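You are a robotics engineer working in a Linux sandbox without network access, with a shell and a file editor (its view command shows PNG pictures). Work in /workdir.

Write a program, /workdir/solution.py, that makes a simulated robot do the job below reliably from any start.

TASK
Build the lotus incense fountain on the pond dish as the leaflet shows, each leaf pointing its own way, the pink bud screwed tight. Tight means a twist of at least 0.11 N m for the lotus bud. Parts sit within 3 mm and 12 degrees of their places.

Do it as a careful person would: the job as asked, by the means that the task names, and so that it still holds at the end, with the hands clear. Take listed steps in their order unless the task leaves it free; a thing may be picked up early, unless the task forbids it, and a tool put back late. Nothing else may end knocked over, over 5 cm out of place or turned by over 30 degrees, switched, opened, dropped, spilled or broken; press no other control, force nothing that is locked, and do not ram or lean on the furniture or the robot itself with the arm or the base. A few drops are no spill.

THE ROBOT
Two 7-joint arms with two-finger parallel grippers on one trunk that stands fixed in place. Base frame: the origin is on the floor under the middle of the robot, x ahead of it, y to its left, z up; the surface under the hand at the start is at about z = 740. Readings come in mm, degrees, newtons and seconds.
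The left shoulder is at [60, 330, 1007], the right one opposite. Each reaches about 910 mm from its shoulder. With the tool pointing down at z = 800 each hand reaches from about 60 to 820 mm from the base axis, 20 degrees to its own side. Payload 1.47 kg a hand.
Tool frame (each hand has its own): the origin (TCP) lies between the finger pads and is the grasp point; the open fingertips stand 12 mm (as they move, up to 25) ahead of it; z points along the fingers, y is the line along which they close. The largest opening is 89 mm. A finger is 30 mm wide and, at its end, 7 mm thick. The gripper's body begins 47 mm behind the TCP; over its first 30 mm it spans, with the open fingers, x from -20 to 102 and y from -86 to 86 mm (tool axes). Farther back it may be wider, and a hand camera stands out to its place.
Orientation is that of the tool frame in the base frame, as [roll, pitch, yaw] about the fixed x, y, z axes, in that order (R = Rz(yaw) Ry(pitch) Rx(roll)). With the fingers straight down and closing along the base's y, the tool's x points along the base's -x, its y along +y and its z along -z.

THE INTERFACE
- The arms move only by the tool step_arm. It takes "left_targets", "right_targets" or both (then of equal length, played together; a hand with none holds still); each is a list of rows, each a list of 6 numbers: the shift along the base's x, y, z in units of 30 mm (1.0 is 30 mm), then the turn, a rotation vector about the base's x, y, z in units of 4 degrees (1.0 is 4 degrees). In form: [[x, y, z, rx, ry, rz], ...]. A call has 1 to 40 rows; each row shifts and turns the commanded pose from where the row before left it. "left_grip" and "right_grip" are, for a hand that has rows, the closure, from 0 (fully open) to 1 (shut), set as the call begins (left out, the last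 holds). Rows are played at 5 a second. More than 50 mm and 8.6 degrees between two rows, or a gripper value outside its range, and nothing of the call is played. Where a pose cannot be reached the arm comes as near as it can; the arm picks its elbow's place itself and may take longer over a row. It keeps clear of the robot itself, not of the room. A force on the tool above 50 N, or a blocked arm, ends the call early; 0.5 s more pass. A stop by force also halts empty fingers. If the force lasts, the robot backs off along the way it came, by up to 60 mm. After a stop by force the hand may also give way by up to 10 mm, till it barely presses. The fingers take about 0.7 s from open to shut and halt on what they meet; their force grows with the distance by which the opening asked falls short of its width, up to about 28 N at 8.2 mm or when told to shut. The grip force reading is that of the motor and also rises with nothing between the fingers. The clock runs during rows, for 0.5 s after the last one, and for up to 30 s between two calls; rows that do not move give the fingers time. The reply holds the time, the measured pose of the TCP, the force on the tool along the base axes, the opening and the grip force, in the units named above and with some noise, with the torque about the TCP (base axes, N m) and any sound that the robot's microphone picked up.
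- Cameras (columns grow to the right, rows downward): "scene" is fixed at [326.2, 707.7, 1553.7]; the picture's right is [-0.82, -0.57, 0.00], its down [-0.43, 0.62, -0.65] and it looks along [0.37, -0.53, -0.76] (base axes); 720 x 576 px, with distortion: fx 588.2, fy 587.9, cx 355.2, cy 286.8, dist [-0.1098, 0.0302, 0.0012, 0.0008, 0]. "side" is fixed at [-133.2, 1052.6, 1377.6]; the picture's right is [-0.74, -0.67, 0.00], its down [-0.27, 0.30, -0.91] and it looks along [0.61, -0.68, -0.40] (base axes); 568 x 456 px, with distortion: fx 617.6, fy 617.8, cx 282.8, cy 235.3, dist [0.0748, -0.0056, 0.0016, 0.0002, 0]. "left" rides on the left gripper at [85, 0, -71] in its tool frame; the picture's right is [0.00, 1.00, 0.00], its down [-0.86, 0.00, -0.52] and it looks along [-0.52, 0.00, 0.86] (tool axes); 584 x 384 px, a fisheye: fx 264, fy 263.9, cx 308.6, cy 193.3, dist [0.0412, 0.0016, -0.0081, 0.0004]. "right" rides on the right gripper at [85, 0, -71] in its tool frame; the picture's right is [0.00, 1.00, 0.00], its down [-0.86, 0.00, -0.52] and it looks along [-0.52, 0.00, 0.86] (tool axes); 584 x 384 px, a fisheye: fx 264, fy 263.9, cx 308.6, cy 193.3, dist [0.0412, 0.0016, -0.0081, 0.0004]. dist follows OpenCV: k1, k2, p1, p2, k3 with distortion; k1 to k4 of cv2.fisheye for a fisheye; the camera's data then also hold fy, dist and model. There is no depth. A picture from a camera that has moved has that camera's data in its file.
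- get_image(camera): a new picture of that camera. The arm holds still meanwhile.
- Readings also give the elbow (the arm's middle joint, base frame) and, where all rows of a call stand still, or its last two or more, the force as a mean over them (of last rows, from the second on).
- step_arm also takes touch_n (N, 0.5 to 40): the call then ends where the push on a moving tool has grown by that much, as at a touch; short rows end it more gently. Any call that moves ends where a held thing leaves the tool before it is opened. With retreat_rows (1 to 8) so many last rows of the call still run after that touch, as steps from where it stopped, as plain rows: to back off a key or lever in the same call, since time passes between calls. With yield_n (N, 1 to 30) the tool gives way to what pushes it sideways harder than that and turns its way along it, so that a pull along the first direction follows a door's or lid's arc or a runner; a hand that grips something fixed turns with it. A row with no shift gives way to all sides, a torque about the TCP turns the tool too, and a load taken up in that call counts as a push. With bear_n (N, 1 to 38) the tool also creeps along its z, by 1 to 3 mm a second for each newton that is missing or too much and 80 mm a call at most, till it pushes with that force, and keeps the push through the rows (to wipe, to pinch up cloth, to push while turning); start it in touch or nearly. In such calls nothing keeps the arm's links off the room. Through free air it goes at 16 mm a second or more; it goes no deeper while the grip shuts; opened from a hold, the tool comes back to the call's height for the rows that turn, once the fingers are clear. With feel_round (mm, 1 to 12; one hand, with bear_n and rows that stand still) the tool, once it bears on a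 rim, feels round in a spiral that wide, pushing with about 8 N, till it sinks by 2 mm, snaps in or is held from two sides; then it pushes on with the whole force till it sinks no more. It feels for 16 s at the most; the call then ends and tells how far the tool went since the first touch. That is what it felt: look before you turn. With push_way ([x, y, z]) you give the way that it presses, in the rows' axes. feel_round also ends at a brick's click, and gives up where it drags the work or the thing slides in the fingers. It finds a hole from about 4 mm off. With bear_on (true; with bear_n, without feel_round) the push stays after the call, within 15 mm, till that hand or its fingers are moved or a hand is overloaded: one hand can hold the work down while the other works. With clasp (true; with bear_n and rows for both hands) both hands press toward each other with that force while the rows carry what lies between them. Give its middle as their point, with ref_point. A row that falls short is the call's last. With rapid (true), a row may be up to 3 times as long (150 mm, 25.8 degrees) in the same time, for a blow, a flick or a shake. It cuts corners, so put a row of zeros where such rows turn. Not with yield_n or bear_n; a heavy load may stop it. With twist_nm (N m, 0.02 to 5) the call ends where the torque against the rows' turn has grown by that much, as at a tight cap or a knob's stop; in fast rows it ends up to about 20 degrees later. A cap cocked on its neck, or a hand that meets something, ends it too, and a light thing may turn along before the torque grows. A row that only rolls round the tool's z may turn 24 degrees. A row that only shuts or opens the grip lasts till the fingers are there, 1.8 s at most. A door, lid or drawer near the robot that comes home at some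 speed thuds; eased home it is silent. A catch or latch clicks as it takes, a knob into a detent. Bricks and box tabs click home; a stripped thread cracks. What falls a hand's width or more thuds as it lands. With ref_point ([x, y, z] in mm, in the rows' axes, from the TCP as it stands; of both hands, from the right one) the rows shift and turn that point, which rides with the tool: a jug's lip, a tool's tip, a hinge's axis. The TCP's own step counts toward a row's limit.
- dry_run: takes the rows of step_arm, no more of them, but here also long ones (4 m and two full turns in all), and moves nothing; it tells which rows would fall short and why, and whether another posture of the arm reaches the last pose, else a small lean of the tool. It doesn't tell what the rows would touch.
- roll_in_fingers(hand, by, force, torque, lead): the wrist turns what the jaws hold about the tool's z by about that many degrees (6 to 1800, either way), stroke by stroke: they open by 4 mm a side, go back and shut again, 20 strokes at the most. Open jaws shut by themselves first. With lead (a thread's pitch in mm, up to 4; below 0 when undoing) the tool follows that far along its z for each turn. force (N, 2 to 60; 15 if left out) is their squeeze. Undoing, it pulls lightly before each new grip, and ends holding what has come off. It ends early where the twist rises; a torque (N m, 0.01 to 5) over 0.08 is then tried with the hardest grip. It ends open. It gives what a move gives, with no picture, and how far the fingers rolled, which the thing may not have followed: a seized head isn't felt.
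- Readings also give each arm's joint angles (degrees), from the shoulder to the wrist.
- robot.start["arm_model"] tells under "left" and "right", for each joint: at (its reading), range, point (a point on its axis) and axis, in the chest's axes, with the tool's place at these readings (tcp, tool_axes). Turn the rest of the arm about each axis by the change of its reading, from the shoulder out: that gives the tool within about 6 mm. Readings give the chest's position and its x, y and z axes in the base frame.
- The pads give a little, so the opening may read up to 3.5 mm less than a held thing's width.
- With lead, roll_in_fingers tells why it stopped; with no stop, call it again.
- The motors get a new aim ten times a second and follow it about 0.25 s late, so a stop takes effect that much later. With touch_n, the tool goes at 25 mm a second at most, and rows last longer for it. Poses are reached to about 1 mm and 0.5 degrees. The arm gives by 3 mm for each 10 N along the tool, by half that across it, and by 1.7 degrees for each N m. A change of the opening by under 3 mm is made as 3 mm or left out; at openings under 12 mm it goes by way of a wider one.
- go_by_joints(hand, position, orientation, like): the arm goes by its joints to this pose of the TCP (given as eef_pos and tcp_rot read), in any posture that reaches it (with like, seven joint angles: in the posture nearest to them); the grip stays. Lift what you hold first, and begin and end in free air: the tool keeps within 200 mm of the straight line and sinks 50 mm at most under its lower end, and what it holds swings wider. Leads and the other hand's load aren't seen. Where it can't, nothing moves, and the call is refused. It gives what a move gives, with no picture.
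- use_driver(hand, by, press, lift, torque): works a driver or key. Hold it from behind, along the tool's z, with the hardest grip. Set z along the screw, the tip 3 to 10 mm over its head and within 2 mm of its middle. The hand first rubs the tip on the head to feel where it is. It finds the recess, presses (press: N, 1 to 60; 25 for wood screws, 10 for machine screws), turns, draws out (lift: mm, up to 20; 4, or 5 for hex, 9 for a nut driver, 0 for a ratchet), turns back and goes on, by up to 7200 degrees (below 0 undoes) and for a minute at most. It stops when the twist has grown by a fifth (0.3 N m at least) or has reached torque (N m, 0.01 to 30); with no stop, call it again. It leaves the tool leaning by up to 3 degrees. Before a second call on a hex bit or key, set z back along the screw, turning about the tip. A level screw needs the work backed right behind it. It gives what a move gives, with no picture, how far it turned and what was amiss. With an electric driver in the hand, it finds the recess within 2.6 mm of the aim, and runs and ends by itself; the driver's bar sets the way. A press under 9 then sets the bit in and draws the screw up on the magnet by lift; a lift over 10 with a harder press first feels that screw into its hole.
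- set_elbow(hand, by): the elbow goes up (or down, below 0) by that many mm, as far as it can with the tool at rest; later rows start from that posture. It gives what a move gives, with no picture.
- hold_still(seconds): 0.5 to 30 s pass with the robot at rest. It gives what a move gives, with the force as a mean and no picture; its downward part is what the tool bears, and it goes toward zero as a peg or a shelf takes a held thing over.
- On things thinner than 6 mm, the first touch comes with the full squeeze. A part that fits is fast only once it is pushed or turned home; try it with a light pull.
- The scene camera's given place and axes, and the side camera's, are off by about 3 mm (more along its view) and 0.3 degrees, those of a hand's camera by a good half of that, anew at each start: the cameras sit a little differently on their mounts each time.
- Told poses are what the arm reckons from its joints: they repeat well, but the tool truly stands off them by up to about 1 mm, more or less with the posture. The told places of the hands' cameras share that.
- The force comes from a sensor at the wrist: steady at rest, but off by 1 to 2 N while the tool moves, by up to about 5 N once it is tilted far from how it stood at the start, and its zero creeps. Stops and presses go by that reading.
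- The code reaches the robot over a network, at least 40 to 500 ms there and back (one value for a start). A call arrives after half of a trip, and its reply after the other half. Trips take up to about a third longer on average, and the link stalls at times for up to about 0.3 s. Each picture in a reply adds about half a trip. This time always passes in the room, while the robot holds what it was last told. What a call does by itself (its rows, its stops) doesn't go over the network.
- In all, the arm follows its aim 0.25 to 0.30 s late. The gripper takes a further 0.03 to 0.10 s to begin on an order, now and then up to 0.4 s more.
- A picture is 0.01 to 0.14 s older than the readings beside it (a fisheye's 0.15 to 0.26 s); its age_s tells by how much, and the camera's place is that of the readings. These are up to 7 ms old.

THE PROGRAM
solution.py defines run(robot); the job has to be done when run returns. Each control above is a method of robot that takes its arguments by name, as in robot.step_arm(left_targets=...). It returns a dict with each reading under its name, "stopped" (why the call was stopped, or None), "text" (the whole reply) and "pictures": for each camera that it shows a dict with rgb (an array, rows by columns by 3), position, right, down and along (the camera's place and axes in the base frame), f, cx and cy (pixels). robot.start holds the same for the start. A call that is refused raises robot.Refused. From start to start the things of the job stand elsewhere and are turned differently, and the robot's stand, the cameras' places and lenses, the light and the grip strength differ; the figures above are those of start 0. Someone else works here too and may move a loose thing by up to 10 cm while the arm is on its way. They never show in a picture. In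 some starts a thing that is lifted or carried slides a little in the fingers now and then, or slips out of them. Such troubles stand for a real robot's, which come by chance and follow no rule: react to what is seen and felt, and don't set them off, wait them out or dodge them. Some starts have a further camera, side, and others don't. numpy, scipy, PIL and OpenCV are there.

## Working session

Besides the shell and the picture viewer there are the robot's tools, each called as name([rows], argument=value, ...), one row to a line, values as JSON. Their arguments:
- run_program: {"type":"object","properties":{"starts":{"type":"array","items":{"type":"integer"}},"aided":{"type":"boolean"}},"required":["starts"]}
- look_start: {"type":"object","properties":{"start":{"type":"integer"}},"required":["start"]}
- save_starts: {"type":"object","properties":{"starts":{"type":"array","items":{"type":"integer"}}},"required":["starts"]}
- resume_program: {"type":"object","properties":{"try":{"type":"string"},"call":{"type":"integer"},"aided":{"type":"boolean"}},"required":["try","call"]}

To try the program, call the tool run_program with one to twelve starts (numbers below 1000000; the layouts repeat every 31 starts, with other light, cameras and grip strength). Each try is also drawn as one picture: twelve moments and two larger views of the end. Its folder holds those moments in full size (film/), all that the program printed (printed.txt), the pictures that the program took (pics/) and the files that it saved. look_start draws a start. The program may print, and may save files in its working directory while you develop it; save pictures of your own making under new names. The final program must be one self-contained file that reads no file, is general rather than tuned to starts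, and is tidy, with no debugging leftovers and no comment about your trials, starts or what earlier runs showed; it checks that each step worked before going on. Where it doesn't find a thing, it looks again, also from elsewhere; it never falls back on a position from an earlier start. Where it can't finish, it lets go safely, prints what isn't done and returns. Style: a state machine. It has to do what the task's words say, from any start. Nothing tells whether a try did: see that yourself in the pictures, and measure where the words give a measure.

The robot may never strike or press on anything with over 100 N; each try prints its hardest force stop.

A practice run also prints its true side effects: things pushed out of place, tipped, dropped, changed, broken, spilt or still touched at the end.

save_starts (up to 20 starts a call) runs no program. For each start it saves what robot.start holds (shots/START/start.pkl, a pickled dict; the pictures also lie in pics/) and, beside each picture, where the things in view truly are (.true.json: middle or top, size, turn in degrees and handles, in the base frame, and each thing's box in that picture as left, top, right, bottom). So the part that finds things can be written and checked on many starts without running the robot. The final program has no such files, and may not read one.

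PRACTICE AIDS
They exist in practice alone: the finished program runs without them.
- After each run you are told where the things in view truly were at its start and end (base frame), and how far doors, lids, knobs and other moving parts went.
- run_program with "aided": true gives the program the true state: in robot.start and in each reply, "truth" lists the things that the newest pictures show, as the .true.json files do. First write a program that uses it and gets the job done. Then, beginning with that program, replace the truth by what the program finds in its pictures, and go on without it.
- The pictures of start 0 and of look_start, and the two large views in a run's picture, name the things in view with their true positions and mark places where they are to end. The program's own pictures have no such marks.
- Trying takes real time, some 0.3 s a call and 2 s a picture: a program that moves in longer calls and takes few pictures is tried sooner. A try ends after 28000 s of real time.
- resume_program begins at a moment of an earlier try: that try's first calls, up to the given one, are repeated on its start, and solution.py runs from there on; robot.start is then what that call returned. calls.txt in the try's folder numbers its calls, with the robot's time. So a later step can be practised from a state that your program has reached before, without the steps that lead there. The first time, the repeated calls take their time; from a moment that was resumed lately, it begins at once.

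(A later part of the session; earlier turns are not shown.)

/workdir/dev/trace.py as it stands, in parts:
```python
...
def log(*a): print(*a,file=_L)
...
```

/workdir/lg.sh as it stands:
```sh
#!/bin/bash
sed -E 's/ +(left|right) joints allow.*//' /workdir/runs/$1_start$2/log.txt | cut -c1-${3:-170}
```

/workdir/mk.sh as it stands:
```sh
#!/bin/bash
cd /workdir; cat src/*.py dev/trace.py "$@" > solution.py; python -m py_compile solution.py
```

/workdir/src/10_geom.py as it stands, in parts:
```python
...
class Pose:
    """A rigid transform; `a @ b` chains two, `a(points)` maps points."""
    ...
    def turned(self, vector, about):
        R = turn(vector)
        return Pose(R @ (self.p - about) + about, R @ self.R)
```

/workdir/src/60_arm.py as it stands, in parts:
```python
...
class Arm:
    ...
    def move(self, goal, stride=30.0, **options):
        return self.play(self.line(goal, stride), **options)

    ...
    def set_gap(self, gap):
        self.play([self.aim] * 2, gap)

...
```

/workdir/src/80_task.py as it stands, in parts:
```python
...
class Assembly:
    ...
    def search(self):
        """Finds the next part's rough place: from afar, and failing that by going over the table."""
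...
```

run_program(starts=[1,5,8,24], aided=true)

```text
start 1: the program ran to its end; ended at 984 s after 482 calls; force stops 0; side effects: none; picture: runs/017_start1/film.png
truly, at the start (base frame, mm): pond frog middle [446.0, -192.0, 762.0], turned -81.0 degrees; red bead middle [699.0, -350.0, 748.0], turned -130.0 degrees; green lotus leaf middle [505.0, 148.0, 753.0], turned -96.0 degrees; black bead middle [720.0, 342.0, 748.0], turned -125.0 degrees; yellow lotus leaf middle [601.0, -239.0, 753.0], turned 64.0 degrees; blue bead middle [728.0, -201.0, 748.0], turned 40.0 degrees; white lotus leaf middle [654.0, 221.0, 753.0], turned 159.0 degrees; lotus bud middle [800.0, 269.0, 754.0], turned 94.0 degrees; pond dish middle [610.0, -30.0, 828.0], turned -90.0 degrees
truly, at the end (base frame, mm): pond frog middle [559.0, -55.0, 778.0], turned -96.0 degrees; green lotus leaf middle [612.0, 2.0, 800.0], turned 83.0 degrees; black bead middle [609.0, -30.0, 822.0], turned 170.0 degrees; yellow lotus leaf middle [635.0, -34.0, 844.0], turned -8.0 degrees; blue bead middle [607.0, -30.0, 866.0], turned 33.0 degrees; white lotus leaf middle [605.0, -52.0, 888.0], turned -97.0 degrees; lotus bud middle [609.0, -30.0, 921.0], turned -24.0 degrees; mould collar middle [660.0, 490.0, 754.0], turned -90.0 degrees; blue hoop middle [545.0, 595.0, 746.0], turned -90.0 degrees
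VERIFY: the arm finds no clear way
MEASURE_DISH: the arm finds no clear way
The frog is in its place.
The red bead is in its place.
The green leaf is in its place.
The black bead is in its place.
The yellow leaf is in its place.
The blue bead is in its place.
The white leaf is in its place.
The bud bears a twist of 0.16 N m.
The bud is in its place.

start 5: the program ran to its end; ended at 1362 s after 672 calls; force stops 0; side effects: none; picture: runs/017_start5/film.png
truly, at the start (base frame, mm): pond frog middle [715.0, -62.0, 762.0], turned -30.0 degrees; red bead middle [648.0, -267.0, 748.0], turned -107.0 degrees; green lotus leaf middle [493.0, 65.0, 753.0], turned -90.0 degrees; black bead middle [668.0, 200.0, 748.0], turned -25.0 degrees; yellow lotus leaf middle [683.0, -169.0, 753.0], turned 135.0 degrees; blue bead middle [810.0, -302.0, 748.0], turned 91.0 degrees; white lotus leaf middle [719.0, 385.0, 753.0], turned 109.0 degrees; lotus bud middle [503.0, 411.0, 754.0], turned 103.0 degrees
truly, at the end (base frame, mm): pond frog middle [657.0, 87.0, 778.0], turned -139.0 degrees; red bead middle [710.0, 75.0, 778.0], turned -168.0 degrees; green lotus leaf middle [734.0, 95.0, 800.0], turned 40.0 degrees; black bead middle [709.0, 74.0, 822.0], turned -83.0 degrees; yellow lotus leaf middle [727.0, 54.0, 844.0], turned -49.0 degrees; blue bead middle [710.0, 74.0, 866.0], turned 65.0 degrees; white lotus leaf middle [693.0, 59.0, 888.0], turned -136.0 degrees; lotus bud middle [709.0, 74.0, 921.0], turned -9.0 degrees
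GRASP: the frog has moved
The frog is in its place.
The red bead is in its place.
The green leaf is in its place.
The black bead is in its place.
The yellow leaf is in its place.
INSPECT: the blue bead is not where it was sighted
The blue bead is in its place.
The white leaf is in its place.
SCREW: the bud does not get tight
VERIFY: the bud does not sit right
The bud bears a twist of 0.23 N m.
The bud is in its place.

start 8: the program ran to its end; ended at 1440 s after 777 calls; force stops 0; side effects: none; picture: runs/017_start8/film.png
truly, at the start (base frame, mm): pond frog middle [414.0, -177.0, 762.0], turned 157.0 degrees; red bead middle [634.0, -151.0, 748.0], turned -14.0 degrees; green lotus leaf middle [620.0, 265.0, 753.0], turned 130.0 degrees; black bead middle [622.0, 421.0, 748.0], turned 87.0 degrees; yellow lotus leaf middle [451.0, -71.0, 753.0], turned 101.0 degrees; blue bead middle [854.0, -147.0, 748.0], turned 47.0 degrees; white lotus leaf middle [443.0, 217.0, 753.0], turned 82.0 degrees; lotus bud middle [535.0, 381.0, 754.0], turned 67.0 degrees; pond dish middle [610.0, 70.0, 828.0], turned -90.0 degrees
truly, at the end (base frame, mm): pond frog middle [552.0, 82.0, 778.0], turned -130.0 degrees; red bead middle [607.0, 75.0, 778.0], turned -108.0 degrees; green lotus leaf middle [628.0, 100.0, 800.0], turned 50.0 degrees; black bead middle [607.0, 74.0, 822.0], turned -27.0 degrees; yellow lotus leaf middle [627.0, 57.0, 844.0], turned -41.0 degrees; blue bead middle [606.0, 75.0, 866.0], turned 52.0 degrees; white lotus leaf middle [592.0, 58.0, 888.0], turned -130.0 degrees; lotus bud middle [606.0, 75.0, 921.0], turned -21.0 degrees; pond dish middle [606.0, 75.0, 828.0], turned -129.0 degrees
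The frog is in its place.
GRASP: the red bead has moved
The red bead is in its place.
The green leaf is in its place.
The black bead is in its place.
The yellow leaf is in its place.
The blue bead is in its place.
MOUNT: the white leaf does not go down
The white leaf is in its place.
The bud bears a twist of 0.16 N m.
The bud is in its place.

start 24: the program ran to its end; ended at 1050 s after 527 calls; force stops 0; side effects: none; picture: runs/017_start24/film.png
truly, at the start (base frame, mm): pond frog middle [724.0, -39.0, 762.0], turned -101.0 degrees; red bead middle [572.0, -159.0, 748.0], turned 125.0 degrees; green lotus leaf middle [578.0, 308.0, 753.0], turned 90.0 degrees; black bead middle [691.0, 411.0, 748.0], turned 19.0 degrees; yellow lotus leaf middle [446.0, -74.0, 753.0], turned 71.0 degrees; blue bead middle [731.0, 226.0, 748.0], turned -16.0 degrees; white lotus leaf middle [704.0, 331.0, 753.0], turned -180.0 degrees; lotus bud middle [560.0, 514.0, 754.0], turned 59.0 degrees; pond dish middle [610.0, 120.0, 828.0], turned -90.0 degrees
truly, at the end (base frame, mm): pond frog middle [564.0, 91.0, 778.0], turned -91.0 degrees; red bead middle [610.0, 120.0, 778.0], turned 109.0 degrees; green lotus leaf middle [611.0, 152.0, 800.0], turned 88.0 degrees; black bead middle [610.0, 120.0, 822.0], turned -1.0 degrees; yellow lotus leaf middle [637.0, 119.0, 844.0], turned -2.0 degrees; blue bead middle [609.0, 120.0, 866.0], turned -46.0 degrees; white lotus leaf middle [608.0, 98.0, 888.0], turned -92.0 degrees; lotus bud middle [610.0, 119.0, 921.0], turned 15.0 degrees; pond dish middle [610.0, 119.0, 828.0], turned -91.0 degrees
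The frog is in its place.
The red bead is in its place.
The green leaf is in its place.
The black bead is in its place.
GRASP: the yellow leaf has slipped out of the fingers
The yellow leaf is in its place.
The blue bead is in its place.
The white leaf is in its place.
The bud bears a twist of 0.20 N m.
The bud is in its place.
```

```bash
cd /workdir && cat > dev/tw.py <<'E'
import sys,re
run=sys.argv[1]
for s in sys.argv[2:]:
    out=[];st=None
    for l in open(f'/workdir/runs/{run}_start{s}/log.txt'):
        m=re.match(r'== (\w+) .*call (\d+)',l)
        if m:
            st=m[1];n=0
            if st in('TIGHTEN','REGRIP'): out.append(f'\n  {st}@{m[2]}')
        m=re.search(r'F \[(.*?)\] T \[(.*?)\]',l)
        if m and st in('SCREW','TIGHTEN'):
            n+=1;F=eval(m[1]);T=eval(m[2]);f=(F[0]**2+F[1]**2)**.5
            if st=='SCREW' and 'twist_nm' in l: out.append('%d/%.0f%s'%(round(100*T[2]),f,'!'+re.search(r'row (\d+)',l)[1] if 'STOP' in l else ''))
            if st=='TIGHTEN': out.append('%d'%round(100*T[2])+("'" if f>2 else ''))
    print(s,' '.join(out)[:2200])
E
python dev/tw.py 017 1 5 8 24
```

```text
1 
  REGRIP@355 0/0 3/4 3/4 2/6 4/6 1/4 2/4 2/3 0/5 1/5 2/3 4/4 3/4 3/5 2/4 0/5 2/5 1/5 3/5 2/5 5/9 5/5 0/5 4/6 -10/1!13 
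  TIGHTEN@461 1 0' 15' 14' 13' 17' -1 -1 0 0
5 
  REGRIP@375 2/4 4/4 0/1 4/4 3/5 3/5 3/5 3/4 3/4 3/6 8/6 6/1 2/6 7/10 5/9 5/8 8/8 8/8 6/6 4/6 7/8 10/6 9/5 4/6 6/9 4/9 6/9 6/8 4/6 6/6 1/4 8/8 13/7 1/2!11 
  TIGHTEN@517 -1' -2' -1' 2' 1' 0' 1' 1' 0' -2' 0' 0' 0' 0' 2' 2' 0' 2' 1' 2' 3' 3' 2' 3' 3' 1' 3' 2' 3' 3' 3' 3' 3 5/4 6/5 8/5 3/8 10/9 7/8 
  REGRIP@615 1/2 5/3 4/3 2/1 -5/1!7 
  TIGHTEN@640 3 3 14 12 13 17 17 17 26' 3 3 2 2
8 
  REGRIP@539 0/1 -1/1 2/4 1/3 2/4 2/3 1/1 2/8 2/9 3/8 2/6 1/5 3/6 3/3 8/11 1/2!5 
  TIGHTEN@609 0 -2' -1' 0' 0' 1 1 1' 1 1 2' 3' 4' 4' 4' 4' 4' 6' 5' 6' 7' 6' 5' 7' 6' 7' 7' 7' 7' 7' 7' 8' 1 3/5!9 
  TIGHTEN@646 1 1' 0' 0' 1' 1' 1' 1' 2' 1' 1 1' 2' 2' 2' 3' 3' 4' 4' 5' 5' 4' 5' 6' 5' 5' 5' 5' 4' 4' 3' 4' 1 8/10 5/7 3/5 2/4 4/7 5/8 2/6 3/3 4/4 -5/1!10 
  TIGHTEN@719 0 0' 8' 12' 14' 16' 1 1 1 1
24 
  REGRIP@363 -2/1 0/1 0/0 -1/1 1/3 -1/0 -2/1 1/1 -1/1 -2/1 -1/1 -1/1 0/1 -2/1 2/5 2/1 2/5 0/5 -1/1 3/5 2/5 2/3 3/5 3/6 -7/1!5 
  TIGHTEN@469 -1 0 10' 11' 12' 12' 14' 19' 1 0 0 0
```

```bash
cd /workdir && ./lg.sh 017 5 150 | sed -n '/== MOUNT bud/,$p' | head -64;  ./lg.sh 017 8 150 | sed -n '/== REGRIP/,$p' | head -46
```

```text
== MOUNT bud (after call 365, cpu 68)
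   #366 t728 step l targets=3 touch_n=6 p [710.0, 85.5, 952.1] F [-0.3, -0.7, 0.0] T [0.1, -0.02, 0.04] gap 28.8 
   #367 t730 step l targets=4 p [710.5, 84.6, 943.5] F [-0.2, -0.7, -0.1] T [0.1, -0.03, 0.03] gap 28.8 
   #368 t732 step l targets=10 touch_n=2.5 p [710.4, 85.2, 938.9] F [-0.3, -0.5, 0.0] T [0.09, -0.03, 0.03] gap 28.8 q [   5   43    2   70   51   69 
  lower to 10.0 stopped at 15.1
   #369 t733 step l targets=1 p [710.6, 85.1, 944.2] F [-0.2, -0.8, -0.3] T [0.08, -0.02, 0.02] gap 28.8 
   #370 t734 step l targets=1 p [710.4, 85.1, 941.7] F [-0.1, -0.5, -0.2] T [0.06, -0.02, 0.02] gap 28.8 
   #371 t736 step l targets=8 touch_n=2.5 p [710.1, 86.0, 933.9] F [-0.1, -0.4, -0.1] T [0.08, -0.02, 0.02] gap 28.8 
   #372 t738 step l targets=12 touch_n=3 p [710.2, 85.5, 932.1] F [0.0, -0.9, 0.6] T [0.16, -0.02, 0.02] gap 28.8 q [   4   43    3   71   51   68 -10
  lower to -1.0 stopped at 8.3
   #373 t739 step l targets=2 grip=0.54 p [710.2, 85.5, 932.1] F [-0.12, -0.58, 0.33] T [0.06, -0.03, 0.02] gap 40.9 
   #374 t740 step l targets=3 p [710.9, 86.0, 964.2] F [-0.2, -0.6, 0.2] T [0.09, -0.02, 0.03] gap 40.9 
   #375 t742 step l targets=2 grip=0.0 p [710.9, 86.1, 963.7] F [-0.2, -0.51, 0.22] T [0.07, -0.03, 0.01] gap 88.7 
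== REGRIP bud (after call 375, cpu 68)
   #376 t744 step l targets=2 grip=0.54 p [710.9, 86.1, 963.8] F [-0.14, -0.51, 0.25] T [0.06, -0.02, 0.01] gap 41.6 
   #377 t745 go_b l p [710.7, 85.5, 1060.3] F [-0.4, -0.5, 0.8] T [0.12, -0.04, 0.05] gap 41.6 q [  5  40   0  57  49  80 -92] 
   #378 t748 go_b l p [677.7, 76.2, 1033.6] F [0.0, -0.7, 0.1] T [0.1, -0.02, -0.01] gap 41.6 q [ 15  37   0  56  21  81 -24] 
   #379 t750 go_b l p [673.8, 85.9, 1059.4] F [-0.4, -0.7, 0.2] T [0.1, -0.07, 0.02] gap 41.6 q [24 34  0 55 -6 82 43] 
   #380 t751 go_b l p [710.3, 70.6, 974.6] F [-0.3, -0.5, -0.2] T [0.06, -0.06, -0.02] gap 41.6 q [24 44  0 53 -6 74 44] 
   #381 t754 step l targets=13 touch_n=5 p [710.4, 70.9, 922.3] F [-0.2, -0.4, 0.2] T [0.06, -0.02, 0.01] gap 41.6 
== SCREW bud (after call 381, cpu 69)
   #382 t755 step l targets=1 p [710.4, 70.8, 922.7] F [-0.1, -0.8, 0.2] T [0.11, -0.02, 0.02] gap 41.6 
   #383 t756 step l targets=2 grip=0.81 p [710.5, 70.4, 922.8] F [0.67, -1.54, 0.21] T [0.11, -0.01, 0.0] gap 27.5 
   #384 t760 step l targets=12 twist_nm=0.1 p [710.1, 69.8, 922.8] F [2.0, -3.9, 0.0] T [0.23, -0.06, 0.02] gap 27.5 
   #385 t761 step l targets=2 grip=0.57 p [710.8, 70.9, 923.7] F [0.25, -1.43, -0.21] T [0.1, -0.04, 0.01] gap 38.3 
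== SCREW bud (after call 385, cpu 69)
   #386 t764 step l targets=12 p [709.8, 71.0, 921.7] F [-0.5, -0.7, 0.1] T [0.1, -0.1, 0.02] gap 38.3 
   #387 t766 step l targets=2 grip=0.81 p [710.4, 70.3, 922.7] F [-0.26, -1.04, 1.02] T [0.11, -0.04, 0.01] gap 28.4 
   #388 t769 step l targets=12 twist_nm=0.1 p [710.1, 69.9, 922.4] F [1.9, -3.1, 0.6] T [0.15, -0.05, 0.04] gap 28.4 
   #389 t770 step l targets=2 grip=0.57 p [710.9, 70.7, 922.1] F [0.16, -1.04, 0.3] T [0.08, -0.04, 0.03] gap 38.0 
== SCREW bud (after call 389, cpu 69)
   #390 t773 step l targets=12 p [710.0, 69.6, 922.9] F [-0.3, -0.5, 0.1] T [0.07, -0.04, 0.01] gap 38.0 
   #391 t775 step l targets=2 grip=0.81 p [710.5, 70.3, 923.6] F [-0.53, 0.78, 0.3] T [0.11, -0.06, 0.01] gap 28.1 
   #392 t778 step l targets=12 twist_nm=0.1 p [710.3, 69.3, 923.1] F [-0.8, -0.1, 0.4] T [0.11, -0.02, 0.0] gap 27.5 
   #393 t779 step l targets=2 grip=0.57 p [710.3, 69.3, 923.1] F [-0.21, -0.64, 0.19] T [0.1, -0.03, 0.01] gap 38.3 
== SCREW bud (after call 393, cpu 69)
   #394 t782 step l targets=12 p [711.7, 70.2, 923.7] F [-0.1, -1.0, 0.4] T [0.12, 0.0, 0.03] gap 38.3 
   #395 t784 step l targets=2 grip=0.81 p [711.2, 70.7, 923.8] F [-0.08, -0.88, 0.12] T [0.09, -0.01, 0.02] gap 28.4 
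   #396 t787 step l targets=12 twist_nm=0.1 p [710.3, 68.7, 923.5] F [-0.2, -4.0, 0.1] T [0.1, -0.05, 0.04] gap 28.4 
   #397 t788 step l targets=2 grip=0.57 p [711.3, 70.8, 923.2] F [-0.28, -1.34, 0.11] T [0.1, -0.04, 0.01] gap 38.0 
== SCREW bud (after call 397, cpu 69)
   #398 t791 step l targets=12 p [711.7, 70.0, 923.5] F [-0.5, -0.5, 0.1] T [0.07, -0.09, 0.01] gap 38.0 
   #399 t793 step l targets=2 grip=0.81 p [711.2, 70.8, 923.2] F [-2.13, 0.81, 0.45] T [0.14, -0.03, 0.01] gap 28.1 
   #400 t796 step l targets=12 twist_nm=0.1 p [710.3, 69.0, 923.0] F [-4.5, 0.8, 0.1] T [0.1, -0.09, 0.03] gap 28.1 
   #401 t798 step l targets=2 grip=0.57 p [710.3, 69.0, 923.0] F [-0.4, -0.46, 0.02] T [0.09, -0.03, 0.01] gap 38.3 
== SCREW bud (after call 401, cpu 69)
   #402 t801 step l targets=12 p [711.7, 70.7, 924.1] F [-0.4, -0.8, 0.0] T [0.12, -0.06, 0.02] gap 38.3 
   #403 t802 step l targets=2 grip=0.81 p [711.4, 70.9, 923.2] F [-0.3, -0.63, 0.41] T [0.14, -0.05, 0.03] gap 28.4 
   #404 t805 step l targets=12 twist_nm=0.1 p [710.6, 68.5, 923.0] F [1.1, -4.5, 0.0] T [0.17, -0.04, 0.03] gap 28.4 
   #405 t806 step l targets=2 grip=0.57 p [711.9, 71.0, 922.9] F [-0.16, -1.32, 0.12] T [0.13, -0.05, 0.01] gap 38.0 
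== SCREW bud (after call 405, cpu 69)
   #406 t809 step l targets=12 p [710.3, 68.6, 923.8] F [-0.1, -0.5, 0.4] T [0.09, -0.03, 0.0] gap 38.0 
   #407 t811 step l targets=2 grip=0.81 p [709.7, 70.1, 923.4] F [-3.21, 1.66, 0.66] T [0.07, -0.08, -0.01] gap 28.1 
   #408 t814 step l targets=12 twist_nm=0.1 p [710.2, 70.7, 923.2] F [-4.6, 3.0, 1.5] T [0.01, -0.1, 0.03] gap 28.1 
   #409 t816 step l targets=2 grip=0.57 p [710.1, 70.8, 923.2] F [-0.37, -0.62, 0.29] T [0.12, -0.03, 0.02] gap 38.3 
== SCREW bud (after call 409, cpu 69)
   #410 t819 step l targets=12 p [710.6, 67.0, 923.4] F [-0.1, -0.7, 0.7] T [0.1, -0.01, 0.01] gap 38.3 
   #411 t820 step l targets=2 grip=0.81 p [710.3, 70.2, 923.8] F [-2.44, 2.13, 1.17] T [0.13, -0.04, 0.03] gap 28.4 
   #412 t823 step l targets=12 twist_nm=0.1 p [710.3, 70.0, 923.4] F [-2.6, 2.9, 0.8] T [0.04, -0.08, 0.03] gap 28.4 
   #413 t825 step l targets=2 grip=0.57 p [710.3, 70.1, 923.5] F [-0.3, -0.77, 0.37] T [0.11, -0.07, 0.02] gap 38.0 
== SCREW bud (after call 413, cpu 69)
   #414 t828 step l targets=12 p [709.1, 66.2, 923.1] F [-0.3, -0.7, 0.2] T [0.1, -0.04, 0.02] gap 38.0 
   #415 t830 step l targets=2 grip=0.81 p [708.8, 69.4, 923.1] F [-3.53, 2.29, 1.15] T [0.06, -0.04, 0.02] gap 28.4 
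   #416 t833 step l targets=12 twist_nm=0.1 p [710.9, 72.2, 923.0] F [1.9, 3.4, 0.8] T [0.0, 0.07, 0.03] gap 28.4 
== REGRIP bud (after call 539, cpu 84)
   #540 t982 step l targets=2 grip=0.54 p [619.4, 86.4, 958.5] F [-0.59, 0.18, -0.59] T [-0.08, 0.02, 0.09] gap 41.6 
   #541 t983 go_b l p [601.1, 94.4, 1060.5] F [-0.6, 0.4, -0.3] T [-0.05, -0.01, 0.1] gap 41.6 q [   2   42    0   59   58  109 -114] 
   #542 t984 go_b l p [588.0, 76.1, 1025.5] F [-0.7, 0.4, 0.2] T [-0.03, -0.09, 0.08] gap 41.6 q [ 13  35   0  60  28  99 -74] 
   #543 t986 go_b l p [610.2, 70.7, 1060.3] F [-1.2, 0.7, 1.2] T [-0.08, -0.17, 0.0] gap 41.6 q [ 25  28   0  62   0  88 -34] 
   #544 t988 go_b l p [609.9, 70.9, 974.2] F [-1.0, 0.3, 0.7] T [-0.02, -0.13, 0.01] gap 41.6 q [ 25  27   0  79   0  73 -34] 
   #545 t991 step l targets=13 touch_n=5 p [610.2, 71.0, 922.4] F [-1.3, 0.6, 0.9] T [-0.07, -0.18, 0.0] gap 41.6 
== SCREW bud (after call 545, cpu 85)
   #546 t992 step l targets=1 p [611.1, 70.1, 923.8] F [-1.1, 0.6, 0.4] T [-0.07, -0.15, 0.0] gap 41.6 
   #547 t993 step l targets=2 grip=0.81 p [610.2, 70.5, 923.3] F [-2.69, 1.14, 1.08] T [-0.08, -0.13, 0.0] gap 28.3 
   #548 t996 step l targets=12 twist_nm=0.1 p [611.0, 70.6, 922.9] F [-0.8, 0.7, 0.8] T [-0.07, -0.11, 0.0] gap 28.3 
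   #549 t998 step l targets=2 grip=0.57 p [610.9, 70.6, 922.9] F [-0.97, 0.49, 0.75] T [-0.06, -0.14, 0.0] gap 38.1 
== SCREW bud (after call 549, cpu 85)
   #550 t1001 step l targets=12 p [610.3, 70.1, 923.3] F [-1.1, 0.2, 0.8] T [-0.03, -0.15, 0.0] gap 38.1 
   #551 t1002 step l targets=2 grip=0.81 p [610.3, 70.3, 923.4] F [-1.1, 0.47, 0.97] T [-0.06, -0.15, 0.01] gap 28.3 
   #552 t1005 step l targets=12 twist_nm=0.1 p [610.7, 70.2, 923.2] F [-0.7, 0.6, 0.7] T [-0.06, -0.11, -0.01] gap 28.3 
   #553 t1006 step l targets=2 grip=0.57 p [610.7, 70.2, 923.2] F [-0.86, 0.46, 0.64] T [-0.06, -0.11, 0.0] gap 38.1 
== SCREW bud (after call 553, cpu 85)
   #554 t1010 step l targets=12 p [610.8, 70.0, 923.5] F [-1.1, 0.2, 0.2] T [-0.02, -0.14, 0.0] gap 38.1 
   #555 t1011 step l targets=2 grip=0.81 p [610.7, 69.8, 923.4] F [-1.69, 0.28, 0.52] T [-0.05, -0.19, 0.01] gap 28.3 
   #556 t1014 step l targets=12 twist_nm=0.1 p [610.2, 69.9, 923.1] F [-4.0, -1.1, 0.7] T [0.01, -0.17, 0.02] gap 28.3 
   #557 t1016 step l targets=2 grip=0.57 p [610.6, 70.2, 923.3] F [-1.64, 0.19, 0.68] T [-0.07, -0.14, 0.0] gap 38.1 
== SCREW bud (after call 557, cpu 85)
   #558 t1019 step l targets=12 p [609.1, 70.5, 922.9] F [-1.0, 0.3, 1.0] T [-0.04, -0.14, 0.01] gap 38.1 
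   #559 t1020 step l targets=2 grip=0.81 p [609.8, 70.8, 923.3] F [0.4, 0.75, 1.03] T [-0.09, -0.19, 0.02] gap 28.3 
   #560 t1023 step l targets=12 twist_nm=0.1 p [610.8, 70.5, 923.1] F [3.2, 0.3, 1.1] T [-0.03, -0.08, 0.01] gap 28.3 
   #561 t1025 step l targets=2 grip=0.57 p [611.0, 70.4, 923.0] F [-0.89, 0.4, 0.95] T [-0.05, -0.17, 0.01] gap 38.1 
== SCREW bud (after call 561, cpu 85)
   #562 t1028 step l targets=12 p [609.5, 70.5, 923.2] F [-1.1, 0.4, 1.1] T [-0.06, -0.15, 0.0] gap 38.1 
   #563 t1030 step l targets=2 grip=0.81 p [610.0, 70.7, 923.2] F [-0.18, 0.22, 0.97] T [0.02, -0.17, 0.0] gap 28.3 
   #564 t1033 step l targets=12 twist_nm=0.1 p [610.3, 70.5, 922.9] F [3.7, -0.1, 0.6] T [0.0, -0.09, 0.02] gap 28.3 
   #565 t1035 step l targets=2 grip=0.57 p [610.6, 70.4, 922.8] F [-1.0, 0.68, 0.84] T [-0.08, -0.16, 0.0] gap 38.1 
== SCREW bud (after call 565, cpu 85)
   #566 t1038 step l targets=12 p [609.4, 70.5, 923.3] F [-1.7, 0.4, 1.2] T [-0.06, -0.24, 0.0] gap 38.1 
   #567 t1039 step l targets=2 grip=0.81 p [609.9, 70.6, 923.4] F [0.29, 0.68, 1.01] T [-0.05, -0.15, 0.02] gap 28.3 
   #568 t1042 step l targets=12 twist_nm=0.1 p [610.7, 70.4, 923.3] F [3.3, 0.3, 0.9] T [-0.05, -0.15, 0.02] gap 28.3 
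   #569 t1044 step l targets=2 grip=0.57 p [610.7, 70.4, 923.3] F [-1.21, 0.34, 0.88] T [-0.03, -0.22, 0.0] gap 38.1 
== SCREW bud (after call 569, cpu 85)
   #570 t1047 step l targets=12 p [610.8, 70.2, 923.1] F [-1.2, 0.5, 0.8] T [-0.08, -0.17, 0.0] gap 38.1 
   #571 t1049 step l targets=2 grip=0.81 p [610.2, 70.3, 923.3] F [-2.56, 0.35, 1.23] T [-0.08, -0.2, 0.0] gap 28.3 
   #572 t1052 step l targets=12 twist_nm=0.1 p [610.4, 70.2, 923.0] F [-1.1, 0.4, 0.7] T [-0.06, -0.17, 0.01] gap 28.3 
   #573 t1053 step l targets=2 grip=0.57 p [610.4, 70.2, 923.0] F [-1.35, 0.47, 0.71] T [-0.07, -0.19, 0.0] gap 38.1 
== SCREW bud (after call 573, cpu 85)
   #574 t1056 step l targets=12 p [612.2, 70.4, 923.3] F [-1.1, 0.6, 0.9] T [-0.09, -0.15, 0.0] gap 38.1 
   #575 t1058 step l targets=2 grip=0.81 p [610.8, 68.9, 923.5] F [-3.61, 0.23, 1.61] T [-0.08, -0.15, -0.02] gap 28.3 
   #576 t1062 step l targets=12 twist_nm=0.1 p [609.8, 69.5, 923.7] F [-7.7, 1.2, 3.1] T [-0.09, -0.22, 0.02] gap 28.3 
```

```bash
cd /workdir && cat > dev/x1.py <<'E'
RESUME=('/workdir/runs/017_start5',381)
def tr(A):
    r=A.robot._r.get_image(camera=A.arm.side)
    return [(t['name'][:6],t['centre'],t.get('yaw')) for t in r['truth'] if any(w in t['name'] for w in('yellow','bud'))]
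def EXPERIMENT(A):
    a=A.arm;R=A.robot._r;a.robot=R;c=a.aim.p.copy()
    f=lambda v:'(%s)'%' '.join('%4.1f'%x for x in v)
    log(tr(A))
    for k in range(22):
        p0=a.pose.p-c;a.set_gap(17);p1=a.pose.p-c;F1=a.force
        st=a.move(a.aim.turned(-90*Z,a.aim.p),twist_nm=.1);p2=a.pose.p-c;F2=a.force;T=a.torque[2]
        a.set_gap(38);p3=a.pose.p-c
        log(k,f(p0),f(p1),f(p2),f(p3),'F',f(F1),f(F2-a.force),T,bool(st))
        d={7:(1.2,0,0),14:(0,1.5,0)}.get(k,0)
        if k%7==0: log(tr(A))
        a.move(Pose(a.aim.p+d,A.wind_up.R))
E
./mk.sh dev/x1.py
```

```text
(no output)
```

resume_program(try="017_start5", call=381, aided=true)

```text
start 5: the program ran to its end; ended at 956 s after 93 calls; force stops 0; side effects: none; picture: runs/018_start5/film.png
truly, at the start (base frame, mm): pond frog middle [715.0, -62.0, 762.0], turned -30.0 degrees; red bead middle [648.0, -267.0, 748.0], turned -107.0 degrees; green lotus leaf middle [493.0, 65.0, 753.0], turned -90.0 degrees; black bead middle [668.0, 200.0, 748.0], turned -25.0 degrees; yellow lotus leaf middle [683.0, -169.0, 753.0], turned 135.0 degrees; blue bead middle [810.0, -302.0, 748.0], turned 91.0 degrees; white lotus leaf middle [719.0, 385.0, 753.0], turned 109.0 degrees; lotus bud middle [503.0, 411.0, 754.0], turned 103.0 degrees
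truly, at the end (base frame, mm): pond frog middle [664.0, 41.0, 778.0], turned -92.0 degrees; red bead middle [708.0, 71.0, 779.0], turned -121.0 degrees; green lotus leaf middle [710.0, 103.0, 800.0], turned 88.0 degrees; black bead middle [709.0, 71.0, 823.0], turned -44.0 degrees; yellow lotus leaf middle [736.0, 70.0, 844.0], turned -2.0 degrees; blue bead middle [709.0, 70.0, 867.0], turned 113.0 degrees; white lotus leaf middle [709.0, 48.0, 888.0], turned -91.0 degrees; lotus bud middle [709.0, 71.0, 921.0], turned -95.0 degrees; pond dish middle [709.0, 71.0, 828.0], turned -91.0 degrees; leaflet middle [945.0, 89.0, 873.0], turned -95.0 degrees
```

```bash
cd /workdir && ./lg.sh 018 5 250; echo; ./lg.sh 017 8 150 | sed -n '/== GRASP white/,/== RECOVER/p' | grep -v "go_b" | head -48; ./lg.sh 017 24 170 | sed -n '/== GRASP yellow/,/== GRASP yellow/p' | head -30
```

```text
[('yellow', [737.0, 70.0, 844.0], 0.0), ('lotus ', [710.0, 70.0, 927.0], 89.0)]
0 ( 0.0  0.1 -0.7) ( 0.0 -0.7  0.2) (-0.2 -0.9 -0.2) ( 0.1  0.2 -0.4) F ( 0.7 -1.5  0.4) ( 1.0 -2.7  0.1) 0.03 False
[('yellow', [737.0, 70.0, 844.0], 0.0), ('lotus ', [710.0, 70.0, 927.0], -1.0)]
1 ( 0.0  0.0  0.3) ( 0.2 -0.5  0.8) (-0.3 -1.3  0.3) (-0.1  0.1 -0.2) F ( 0.8 -2.3  0.6) ( 2.4 -2.6  1.2) 0.01 False
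2 ( 0.3  0.4 -0.3) ( 0.4 -0.2  0.1) (-0.3 -1.2 -0.2) ( 0.1  0.0  0.2) F ( 0.9 -2.3  0.3) ( 1.8 -2.8  0.1) 0.02 False
3 ( 0.2  0.3 -0.3) ( 0.4 -0.2 -0.1) (-0.2 -1.3 -0.3) (-0.4  0.4  0.3) F ( 0.9 -2.0  0.0) ( 1.4 -2.5  0.0) 0.03 False
4 (-0.1  0.5 -0.6) ( 0.4 -0.1  0.9) (-0.2 -1.3  0.5) ( 0.1 -0.2 -0.1) F (-0.6 -0.7  0.4) ( 0.1 -2.4  1.3) 0.03 False
5 ( 0.5  0.4  0.0) ( 0.5 -0.1  0.3) ( 0.0 -1.5  0.0) ( 0.6 -0.3 -0.1) F ( 0.1 -1.5  0.3) ( 2.1 -2.6  0.1) 0.03 False
6 ( 0.4 -0.3 -0.1) ( 0.2 -0.3 -0.3) (-0.3 -0.9 -0.6) ( 0.5  0.3  0.4) F (-1.1 -0.1  0.1) (-1.9 -1.9  0.0) 0.04 False
7 ( 0.6  0.2  0.4) (-0.3 -0.3 -0.2) (-0.4 -0.5 -0.5) (-0.1  0.5 -0.1) F (-2.0 -0.9  0.2) ( 0.1 -2.3  0.1) 0.0 False
[('yellow', [737.0, 70.0, 844.0], -1.0), ('lotus ', [710.0, 70.0, 925.0], 89.0)]
8 ( 1.2 -0.3  0.6) ( 1.0  0.0  0.5) ( 0.1 -1.8  0.2) ( 1.4  0.6  0.0) F (-1.1  0.3  0.6) ( 0.4 -3.1  0.0) 0.03 False
9 ( 1.6 -0.6  0.2) ( 1.5  0.1 -0.1) ( 0.1 -2.4 -0.5) ( 1.5  0.0 -0.4) F (-0.9  0.4  1.0) ( 0.3 -3.0  0.1) 0.03 False
10 ( 1.1 -0.3 -0.1) ( 1.0  0.1  0.0) ( 0.2 -2.0 -0.4) ( 0.8  0.0 -0.2) F (-1.6  0.7  0.6) (-2.0 -2.8  0.4) 0.03 False
11 ( 1.6  0.2  0.7) ( 1.7  0.3  0.3) ( 0.1 -2.3  0.1) ( 1.7  0.3 -0.1) F (-1.5  1.0  0.5) (-0.4 -2.8 -0.2) 0.04 False
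12 ( 1.2 -0.4  0.2) ( 1.3  0.4  0.6) ( 0.1 -2.2  0.3) ( 1.7 -0.3 -0.2) F (-0.8 -0.5  0.7) ( 0.0 -3.6  0.1) 0.02 False
13 ( 1.3 -0.4  0.0) ( 1.5  0.2 -0.3) ( 0.0 -2.1 -0.6) ( 1.3  0.0  0.2) F (-0.3  0.9  0.1) ( 0.5 -3.4  0.0) 0.03 False
14 ( 1.5  0.8  0.1) ( 1.2  0.3  0.0) ( 0.1 -2.1 -0.3) ( 1.2  0.0 -0.2) F (-0.4 -0.8  0.1) ( 0.5 -3.6  0.2) 0.03 False
[('yellow', [737.0, 70.0, 844.0], -1.0), ('lotus ', [710.0, 71.0, 923.0], 176.0)]
15 ( 1.3  0.3  0.9) ( 1.3  0.4  0.4) ( 0.0 -2.2  0.1) ( 0.0 -2.3  0.0) F ( 0.4 -1.5  0.5) (-1.2 -4.4  0.3) 0.03 False
16 ( 1.5  1.0 -0.2) ( 1.6  0.6  0.2) ( 0.0 -2.4 -0.1) ( 0.0 -2.6 -0.1) F ( 0.3 -1.3  0.4) (-0.4 -5.0  0.1) 0.03 False
17 ( 1.6  1.2  0.4) ( 1.5  0.7  0.4) (-0.4 -2.6  0.1) (-0.5 -3.0  0.0) F ( 1.2 -2.9  0.3) (-0.1 -4.5  0.1) 0.03 False
18 ( 1.6  0.7  0.3) ( 1.5  0.8  0.3) (-0.4 -2.8  0.0) (-0.4 -2.9  0.0) F (-0.7 -0.6  0.4) (-1.7 -4.1 -0.1) 0.04 False
19 ( 0.9  0.2 -0.5) ( 1.0  0.8  0.3) (-0.4 -2.6  0.2) (-0.5 -2.7  0.2) F ( 0.9 -2.7  0.0) (-3.8 -3.8  1.1) 0.05 False
20 ( 1.0  0.9 -0.2) ( 1.0  0.9  0.2) (-0.6 -2.7  0.1) (-0.7 -2.8  0.0) F (-0.6 -1.2  0.1) (-1.3 -3.9  0.3) 0.04 False
21 ( 1.1  1.3 -0.3) ( 1.2  0.8  0.2) (-0.7 -2.6  0.3) (-0.7 -2.6  0.2) F ( 0.3 -1.9  0.4) (-1.0 -4.2  0.6) 0.05 False
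[('yellow', [736.0, 70.0, 844.0], -2.0), ('lotus ', [709.0, 71.0, 921.0], -95.0)]

== GRASP white leaf (after call 304, cpu 68)
   #305 t613 step l targets=2 grip=0.56 p [437.2, 217.4, 852.5] F [-1.15, 0.14, 0.8] T [-0.05, -0.18, -0.06] gap 38.8 
   #307 truth left [443.0, 217.0, 753.0] 82.0 0 [740.0, 767.0]
  fit follow_part [112] x [ 0.04  0.82 -0.19 -0.32] sup 0.94 [439.65 195.67 739.51] yaw 82.0 tilt 0.0
  fit follow_part [111, 112] x [-0.03 -0.11  0.3  -0.21] sup 0.95 [439.62 194.74 740.  ] yaw 82.1 tilt 0.0
   #308 t618 step l targets=14 touch_n=6 p [439.4, 190.3, 778.9] F [-1.2, -0.2, 1.4] T [-0.11, -0.12, -0.12] gap 38.8 
   #309 truth left [443.0, 217.0, 753.0] 82.0 0 [740.0, 767.0]
  fit follow_part [113] x [-0.01  3.83 -0.24  0.28] sup 0.70 [439.7  198.56 739.77] yaw 82.4 tilt 0.0
  fit follow_part [111, 112, 113] x [-0.02 -0.15  0.19 -0.24] sup 0.89 [439.53 194.59 740.2 ] yaw 81.9 tilt 0.0
   #310 t621 step l targets=2 grip=0.9 p [439.1, 190.3, 778.9] F [-1.31, 0.24, 1.52] T [-0.2, -0.11, -0.12] gap 20.6 
   #311 truth left [443.0, 217.0, 754.0] 81.0 0 [740.0, 767.0]
  fit fit_hold [114] x [-3.08 -0.06  1.56  0.07 -0.18] sup 0.75 [439.85 197.49 740.2 ] yaw 81.7 tilt 0.1
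   #312 t624 step l targets=6 p [438.7, 189.9, 849.0] F [-0.9, 0.5, 0.7] T [-0.17, -0.08, -0.1] gap 20.6 
== CARRY white leaf (after call 312, cpu 69)
   #315 truth left [609.0, 49.0, 954.0] -94.0 3 [939.0, 970.0]
  fit fit_hold [115] x [ 4.61 -0.02 -4.36  4.23 -0.65] sup 0.68 [610.73  75.97 942.78] yaw -91.8 tilt 4.5
  fit fit_hold [115] x [-0.    0.62 -0.    0.    0.  ] sup 0.35 [611.23  68.18 942.1 ] yaw -91.1 tilt 0.3
  SLIDE [0.12 6.35 0.87] [0.4  4.23 0.51]
== MOUNT white leaf (after call 315, cpu 69)
   #316 t631 step l targets=3 touch_n=6 p [609.5, 70.0, 968.5] F [-0.2, 0.6, -0.9] T [-0.1, -0.02, 0.01] gap 20.6 
   #317 t633 step l targets=4 p [610.4, 69.8, 958.8] F [0.2, 0.6, -1.0] T [-0.1, 0.03, -0.02] gap 20.6 
   #318 t635 step l targets=10 touch_n=2.5 p [610.8, 69.7, 955.5] F [-0.2, 0.5, -0.1] T [-0.11, -0.03, 0.03] gap 20.6 q [12 21  0 99 49 59 76] STOP in
  lower to 37.0 stopped at 42.9
   #319 t636 step l targets=1 p [610.7, 69.8, 960.5] F [-0.1, 0.7, -1.1] T [-0.13, -0.01, 0.01] gap 20.6 
   #320 t637 step l targets=1 p [610.4, 68.1, 958.0] F [-0.8, 0.6, -1.1] T [-0.13, -0.09, 0.08] gap 20.6 
   #321 t639 step l targets=9 touch_n=2.5 p [610.2, 68.5, 955.6] F [-0.5, 0.6, -0.4] T [-0.11, 0.0, 0.04] gap 20.6 q [12 21  0 99 49 59 76] STOP in ro
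  lower to 37.0 stopped at 43.0
   #322 t640 step l targets=1 p [610.0, 68.8, 960.7] F [-0.2, 0.4, -1.1] T [-0.1, -0.01, 0.01] gap 20.6 
   #323 t641 step l targets=1 p [611.0, 70.9, 958.2] F [-0.3, 0.9, -1.2] T [-0.15, -0.03, 0.03] gap 20.6 
   #324 t643 step l targets=9 touch_n=2.5 p [610.9, 71.5, 955.4] F [-0.1, 0.5, -0.1] T [-0.1, -0.01, 0.0] gap 20.6 q [12 21  0 99 49 59 76] STOP in ro
  lower to 37.0 stopped at 42.8
   #325 t644 step l targets=1 p [610.6, 71.6, 960.6] F [-0.1, 0.5, -0.9] T [-0.08, -0.01, 0.0] gap 20.6 
   #326 t644 step l targets=1 p [611.3, 69.1, 958.3] F [-0.4, 0.8, -1.0] T [-0.14, -0.04, 0.04] gap 20.6 
   #327 t646 step l targets=9 touch_n=2.5 p [612.1, 69.2, 955.5] F [-0.2, 0.7, -0.1] T [-0.13, -0.04, 0.03] gap 20.6 q [12 21  0 99 49 59 76] STOP in 
  lower to 37.0 stopped at 42.9
   #328 t647 step l targets=1 p [612.0, 69.4, 960.4] F [-0.4, 0.6, -1.2] T [-0.12, -0.04, 0.04] gap 20.6 
   #329 t648 step l targets=1 p [608.5, 69.8, 958.8] F [0.0, 0.7, -1.3] T [-0.14, 0.0, 0.0] gap 20.6 
   #330 t650 step l targets=10 touch_n=2.5 p [609.0, 69.7, 955.4] F [0.0, 0.7, -0.4] T [-0.13, 0.0, 0.0] gap 20.6 q [ 12  21   0 100  49  59  76] STOP
  lower to 37.0 stopped at 42.8
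   #331 t651 step l targets=1 p [608.5, 69.8, 960.5] F [-0.3, 0.8, -1.5] T [-0.18, -0.03, 0.03] gap 20.6 
   #332 t652 step l targets=1 p [610.8, 67.0, 958.2] F [-0.5, 0.6, -1.4] T [-0.13, -0.04, 0.05] gap 20.6 
   #333 t654 step l targets=9 touch_n=2.5 p [611.0, 67.2, 955.3] F [-0.5, 0.8, -0.2] T [-0.14, -0.05, 0.05] gap 20.6 q [12 21  0 99 49 59 76] STOP in 
  lower to 37.0 stopped at 42.7
   #334 t655 step l targets=1 p [610.9, 67.1, 960.3] F [-0.1, 0.3, -1.4] T [-0.12, 0.0, 0.01] gap 20.6 
   #335 t656 step l targets=1 p [610.6, 72.6, 958.1] F [0.0, 0.6, -1.4] T [-0.12, 0.02, -0.01] gap 20.6 
   #336 t658 step l targets=9 touch_n=2.5 p [610.3, 72.3, 955.5] F [-0.1, 0.3, -0.5] T [-0.12, -0.02, 0.02] gap 20.6 q [ 12  21   0 100  49  59  76] S
  lower to 37.0 stopped at 42.9
   #337 t659 step l targets=1 p [610.1, 72.3, 960.3] F [-0.4, 0.6, -1.2] T [-0.12, -0.03, 0.04] gap 20.6 
== GRASP yellow leaf (after call 179, cpu 46)
   #180 t382 step r targets=2 grip=0.56 p [444.7, -98.5, 825.3] F [-0.23, 0.3, 0.17] T [-0.02, -0.03, 0.0] gap 38.9 
   #181 t385 go_b r p [441.6, -101.7, 849.9] F [-0.8, 0.3, -0.2] T [-0.04, -0.08, -0.03] gap 38.9 q [ 15  20   0 113  31  73  37] 
   #182 truth right [446.0, -74.0, 753.0] 71.0 0 [740.0, 767.0]
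  fit follow_part [69] x [ 0.08 -0.84 -0.33 -0.08] sup 0.90 [438.15 -99.82 740.07] yaw 71.2 tilt 0.0
  fit follow_part [68, 69] x [-0.05 -0.28 -0.18 -0.24] sup 0.89 [437.96 -99.24 740.21] yaw 71.1 tilt 0.0
   #183 t389 step r targets=15 touch_n=6 p [441.7, -101.7, 779.0] F [-0.6, 0.2, 0.0] T [-0.03, -0.06, -0.02] gap 38.9 
   #184 truth right [446.0, -74.0, 753.0] 71.0 0 [740.0, 767.0]
  fit follow_part [70] x [ 0.71 -1.13  0.63  0.67] sup 0.84 [ 438.91 -100.46  740.85] yaw 71.8 tilt 0.0
  fit follow_part [68, 69, 70] x [-0.   -0.23  0.1  -0.21] sup 0.87 [437.88 -99.44 740.32] yaw 70.9 tilt 0.0
   #185 t391 step r targets=2 grip=0.9 p [441.8, -101.7, 779.1] F [-0.64, 0.26, 0.02] T [-0.03, -0.09, -0.02] gap 20.7 
   #186 truth right [447.0, -74.0, 754.0] 72.0 0 [740.0, 767.0]
  fit fit_hold [71] x [ 0.63  0.2  -1.29  0.1   0.55] sup 0.80 [439.3  -99.98 740.96] yaw 71.5 tilt 0.2
   #187 t394 step r targets=6 p [441.8, -102.5, 848.9] F [-0.5, 0.4, -0.5] T [-0.02, -0.03, -0.01] gap 7.8 q [ 15  20   0 113  31  72  38] STOP in row 6 (right hand): the
  SETBACK the yellow leaf has slipped out of the fingers
== RECOVER yellow leaf (after call 187, cpu 46)
   #188 t395 step r targets=2 grip=0.63 p [441.8, -102.4, 849.1] F [-0.58, 0.25, -0.43] T [0.01, -0.02, -0.03] gap 32.9 
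   #189 t396 step r targets=4 p [442.1, -102.9, 889.7] F [-0.6, 0.3, -0.3] T [-0.02, -0.04, -0.02] gap 32.9 
   #190 t398 step r targets=2 grip=0.0 p [442.0, -102.9, 889.4] F [-0.63, 0.25, -0.32] T [-0.02, -0.07, -0.03] gap 88.8 
== SEARCH yellow leaf (after call 190, cpu 46)
   #191 t401 go_b r p [389.5, -320.3, 1050.4] F [0.1, 0.0, -0.3] T [-0.01, 0.02, 0.0] gap 88.8 q [  0 -29   1 130   0  78 135] 
   #193 truth right [456.0, -86.0, 754.0] 57.0 0 [740.0, 767.0]
== INSPECT yellow leaf (after call 195, cpu 49)
   #196 t408 go_b r p [454.8, -110.5, 824.9] F [0.1, 0.3, 0.3] T [-0.05, 0.03, 0.01] gap 88.8 q [ 28   9   0 131   0  39 119] 
   #197 truth right [456.0, -86.0, 754.0] 57.0 0 [740.0, 767.0]
  recognise [76] yellow leaf sup 0.94 [ 441.76 -108.11  740.3 ] yaw 57.3 tilt 0.0
  plan 0.00 right lean 38 20.8 None
== GRASP yellow leaf (after call 197, cpu 50)
```

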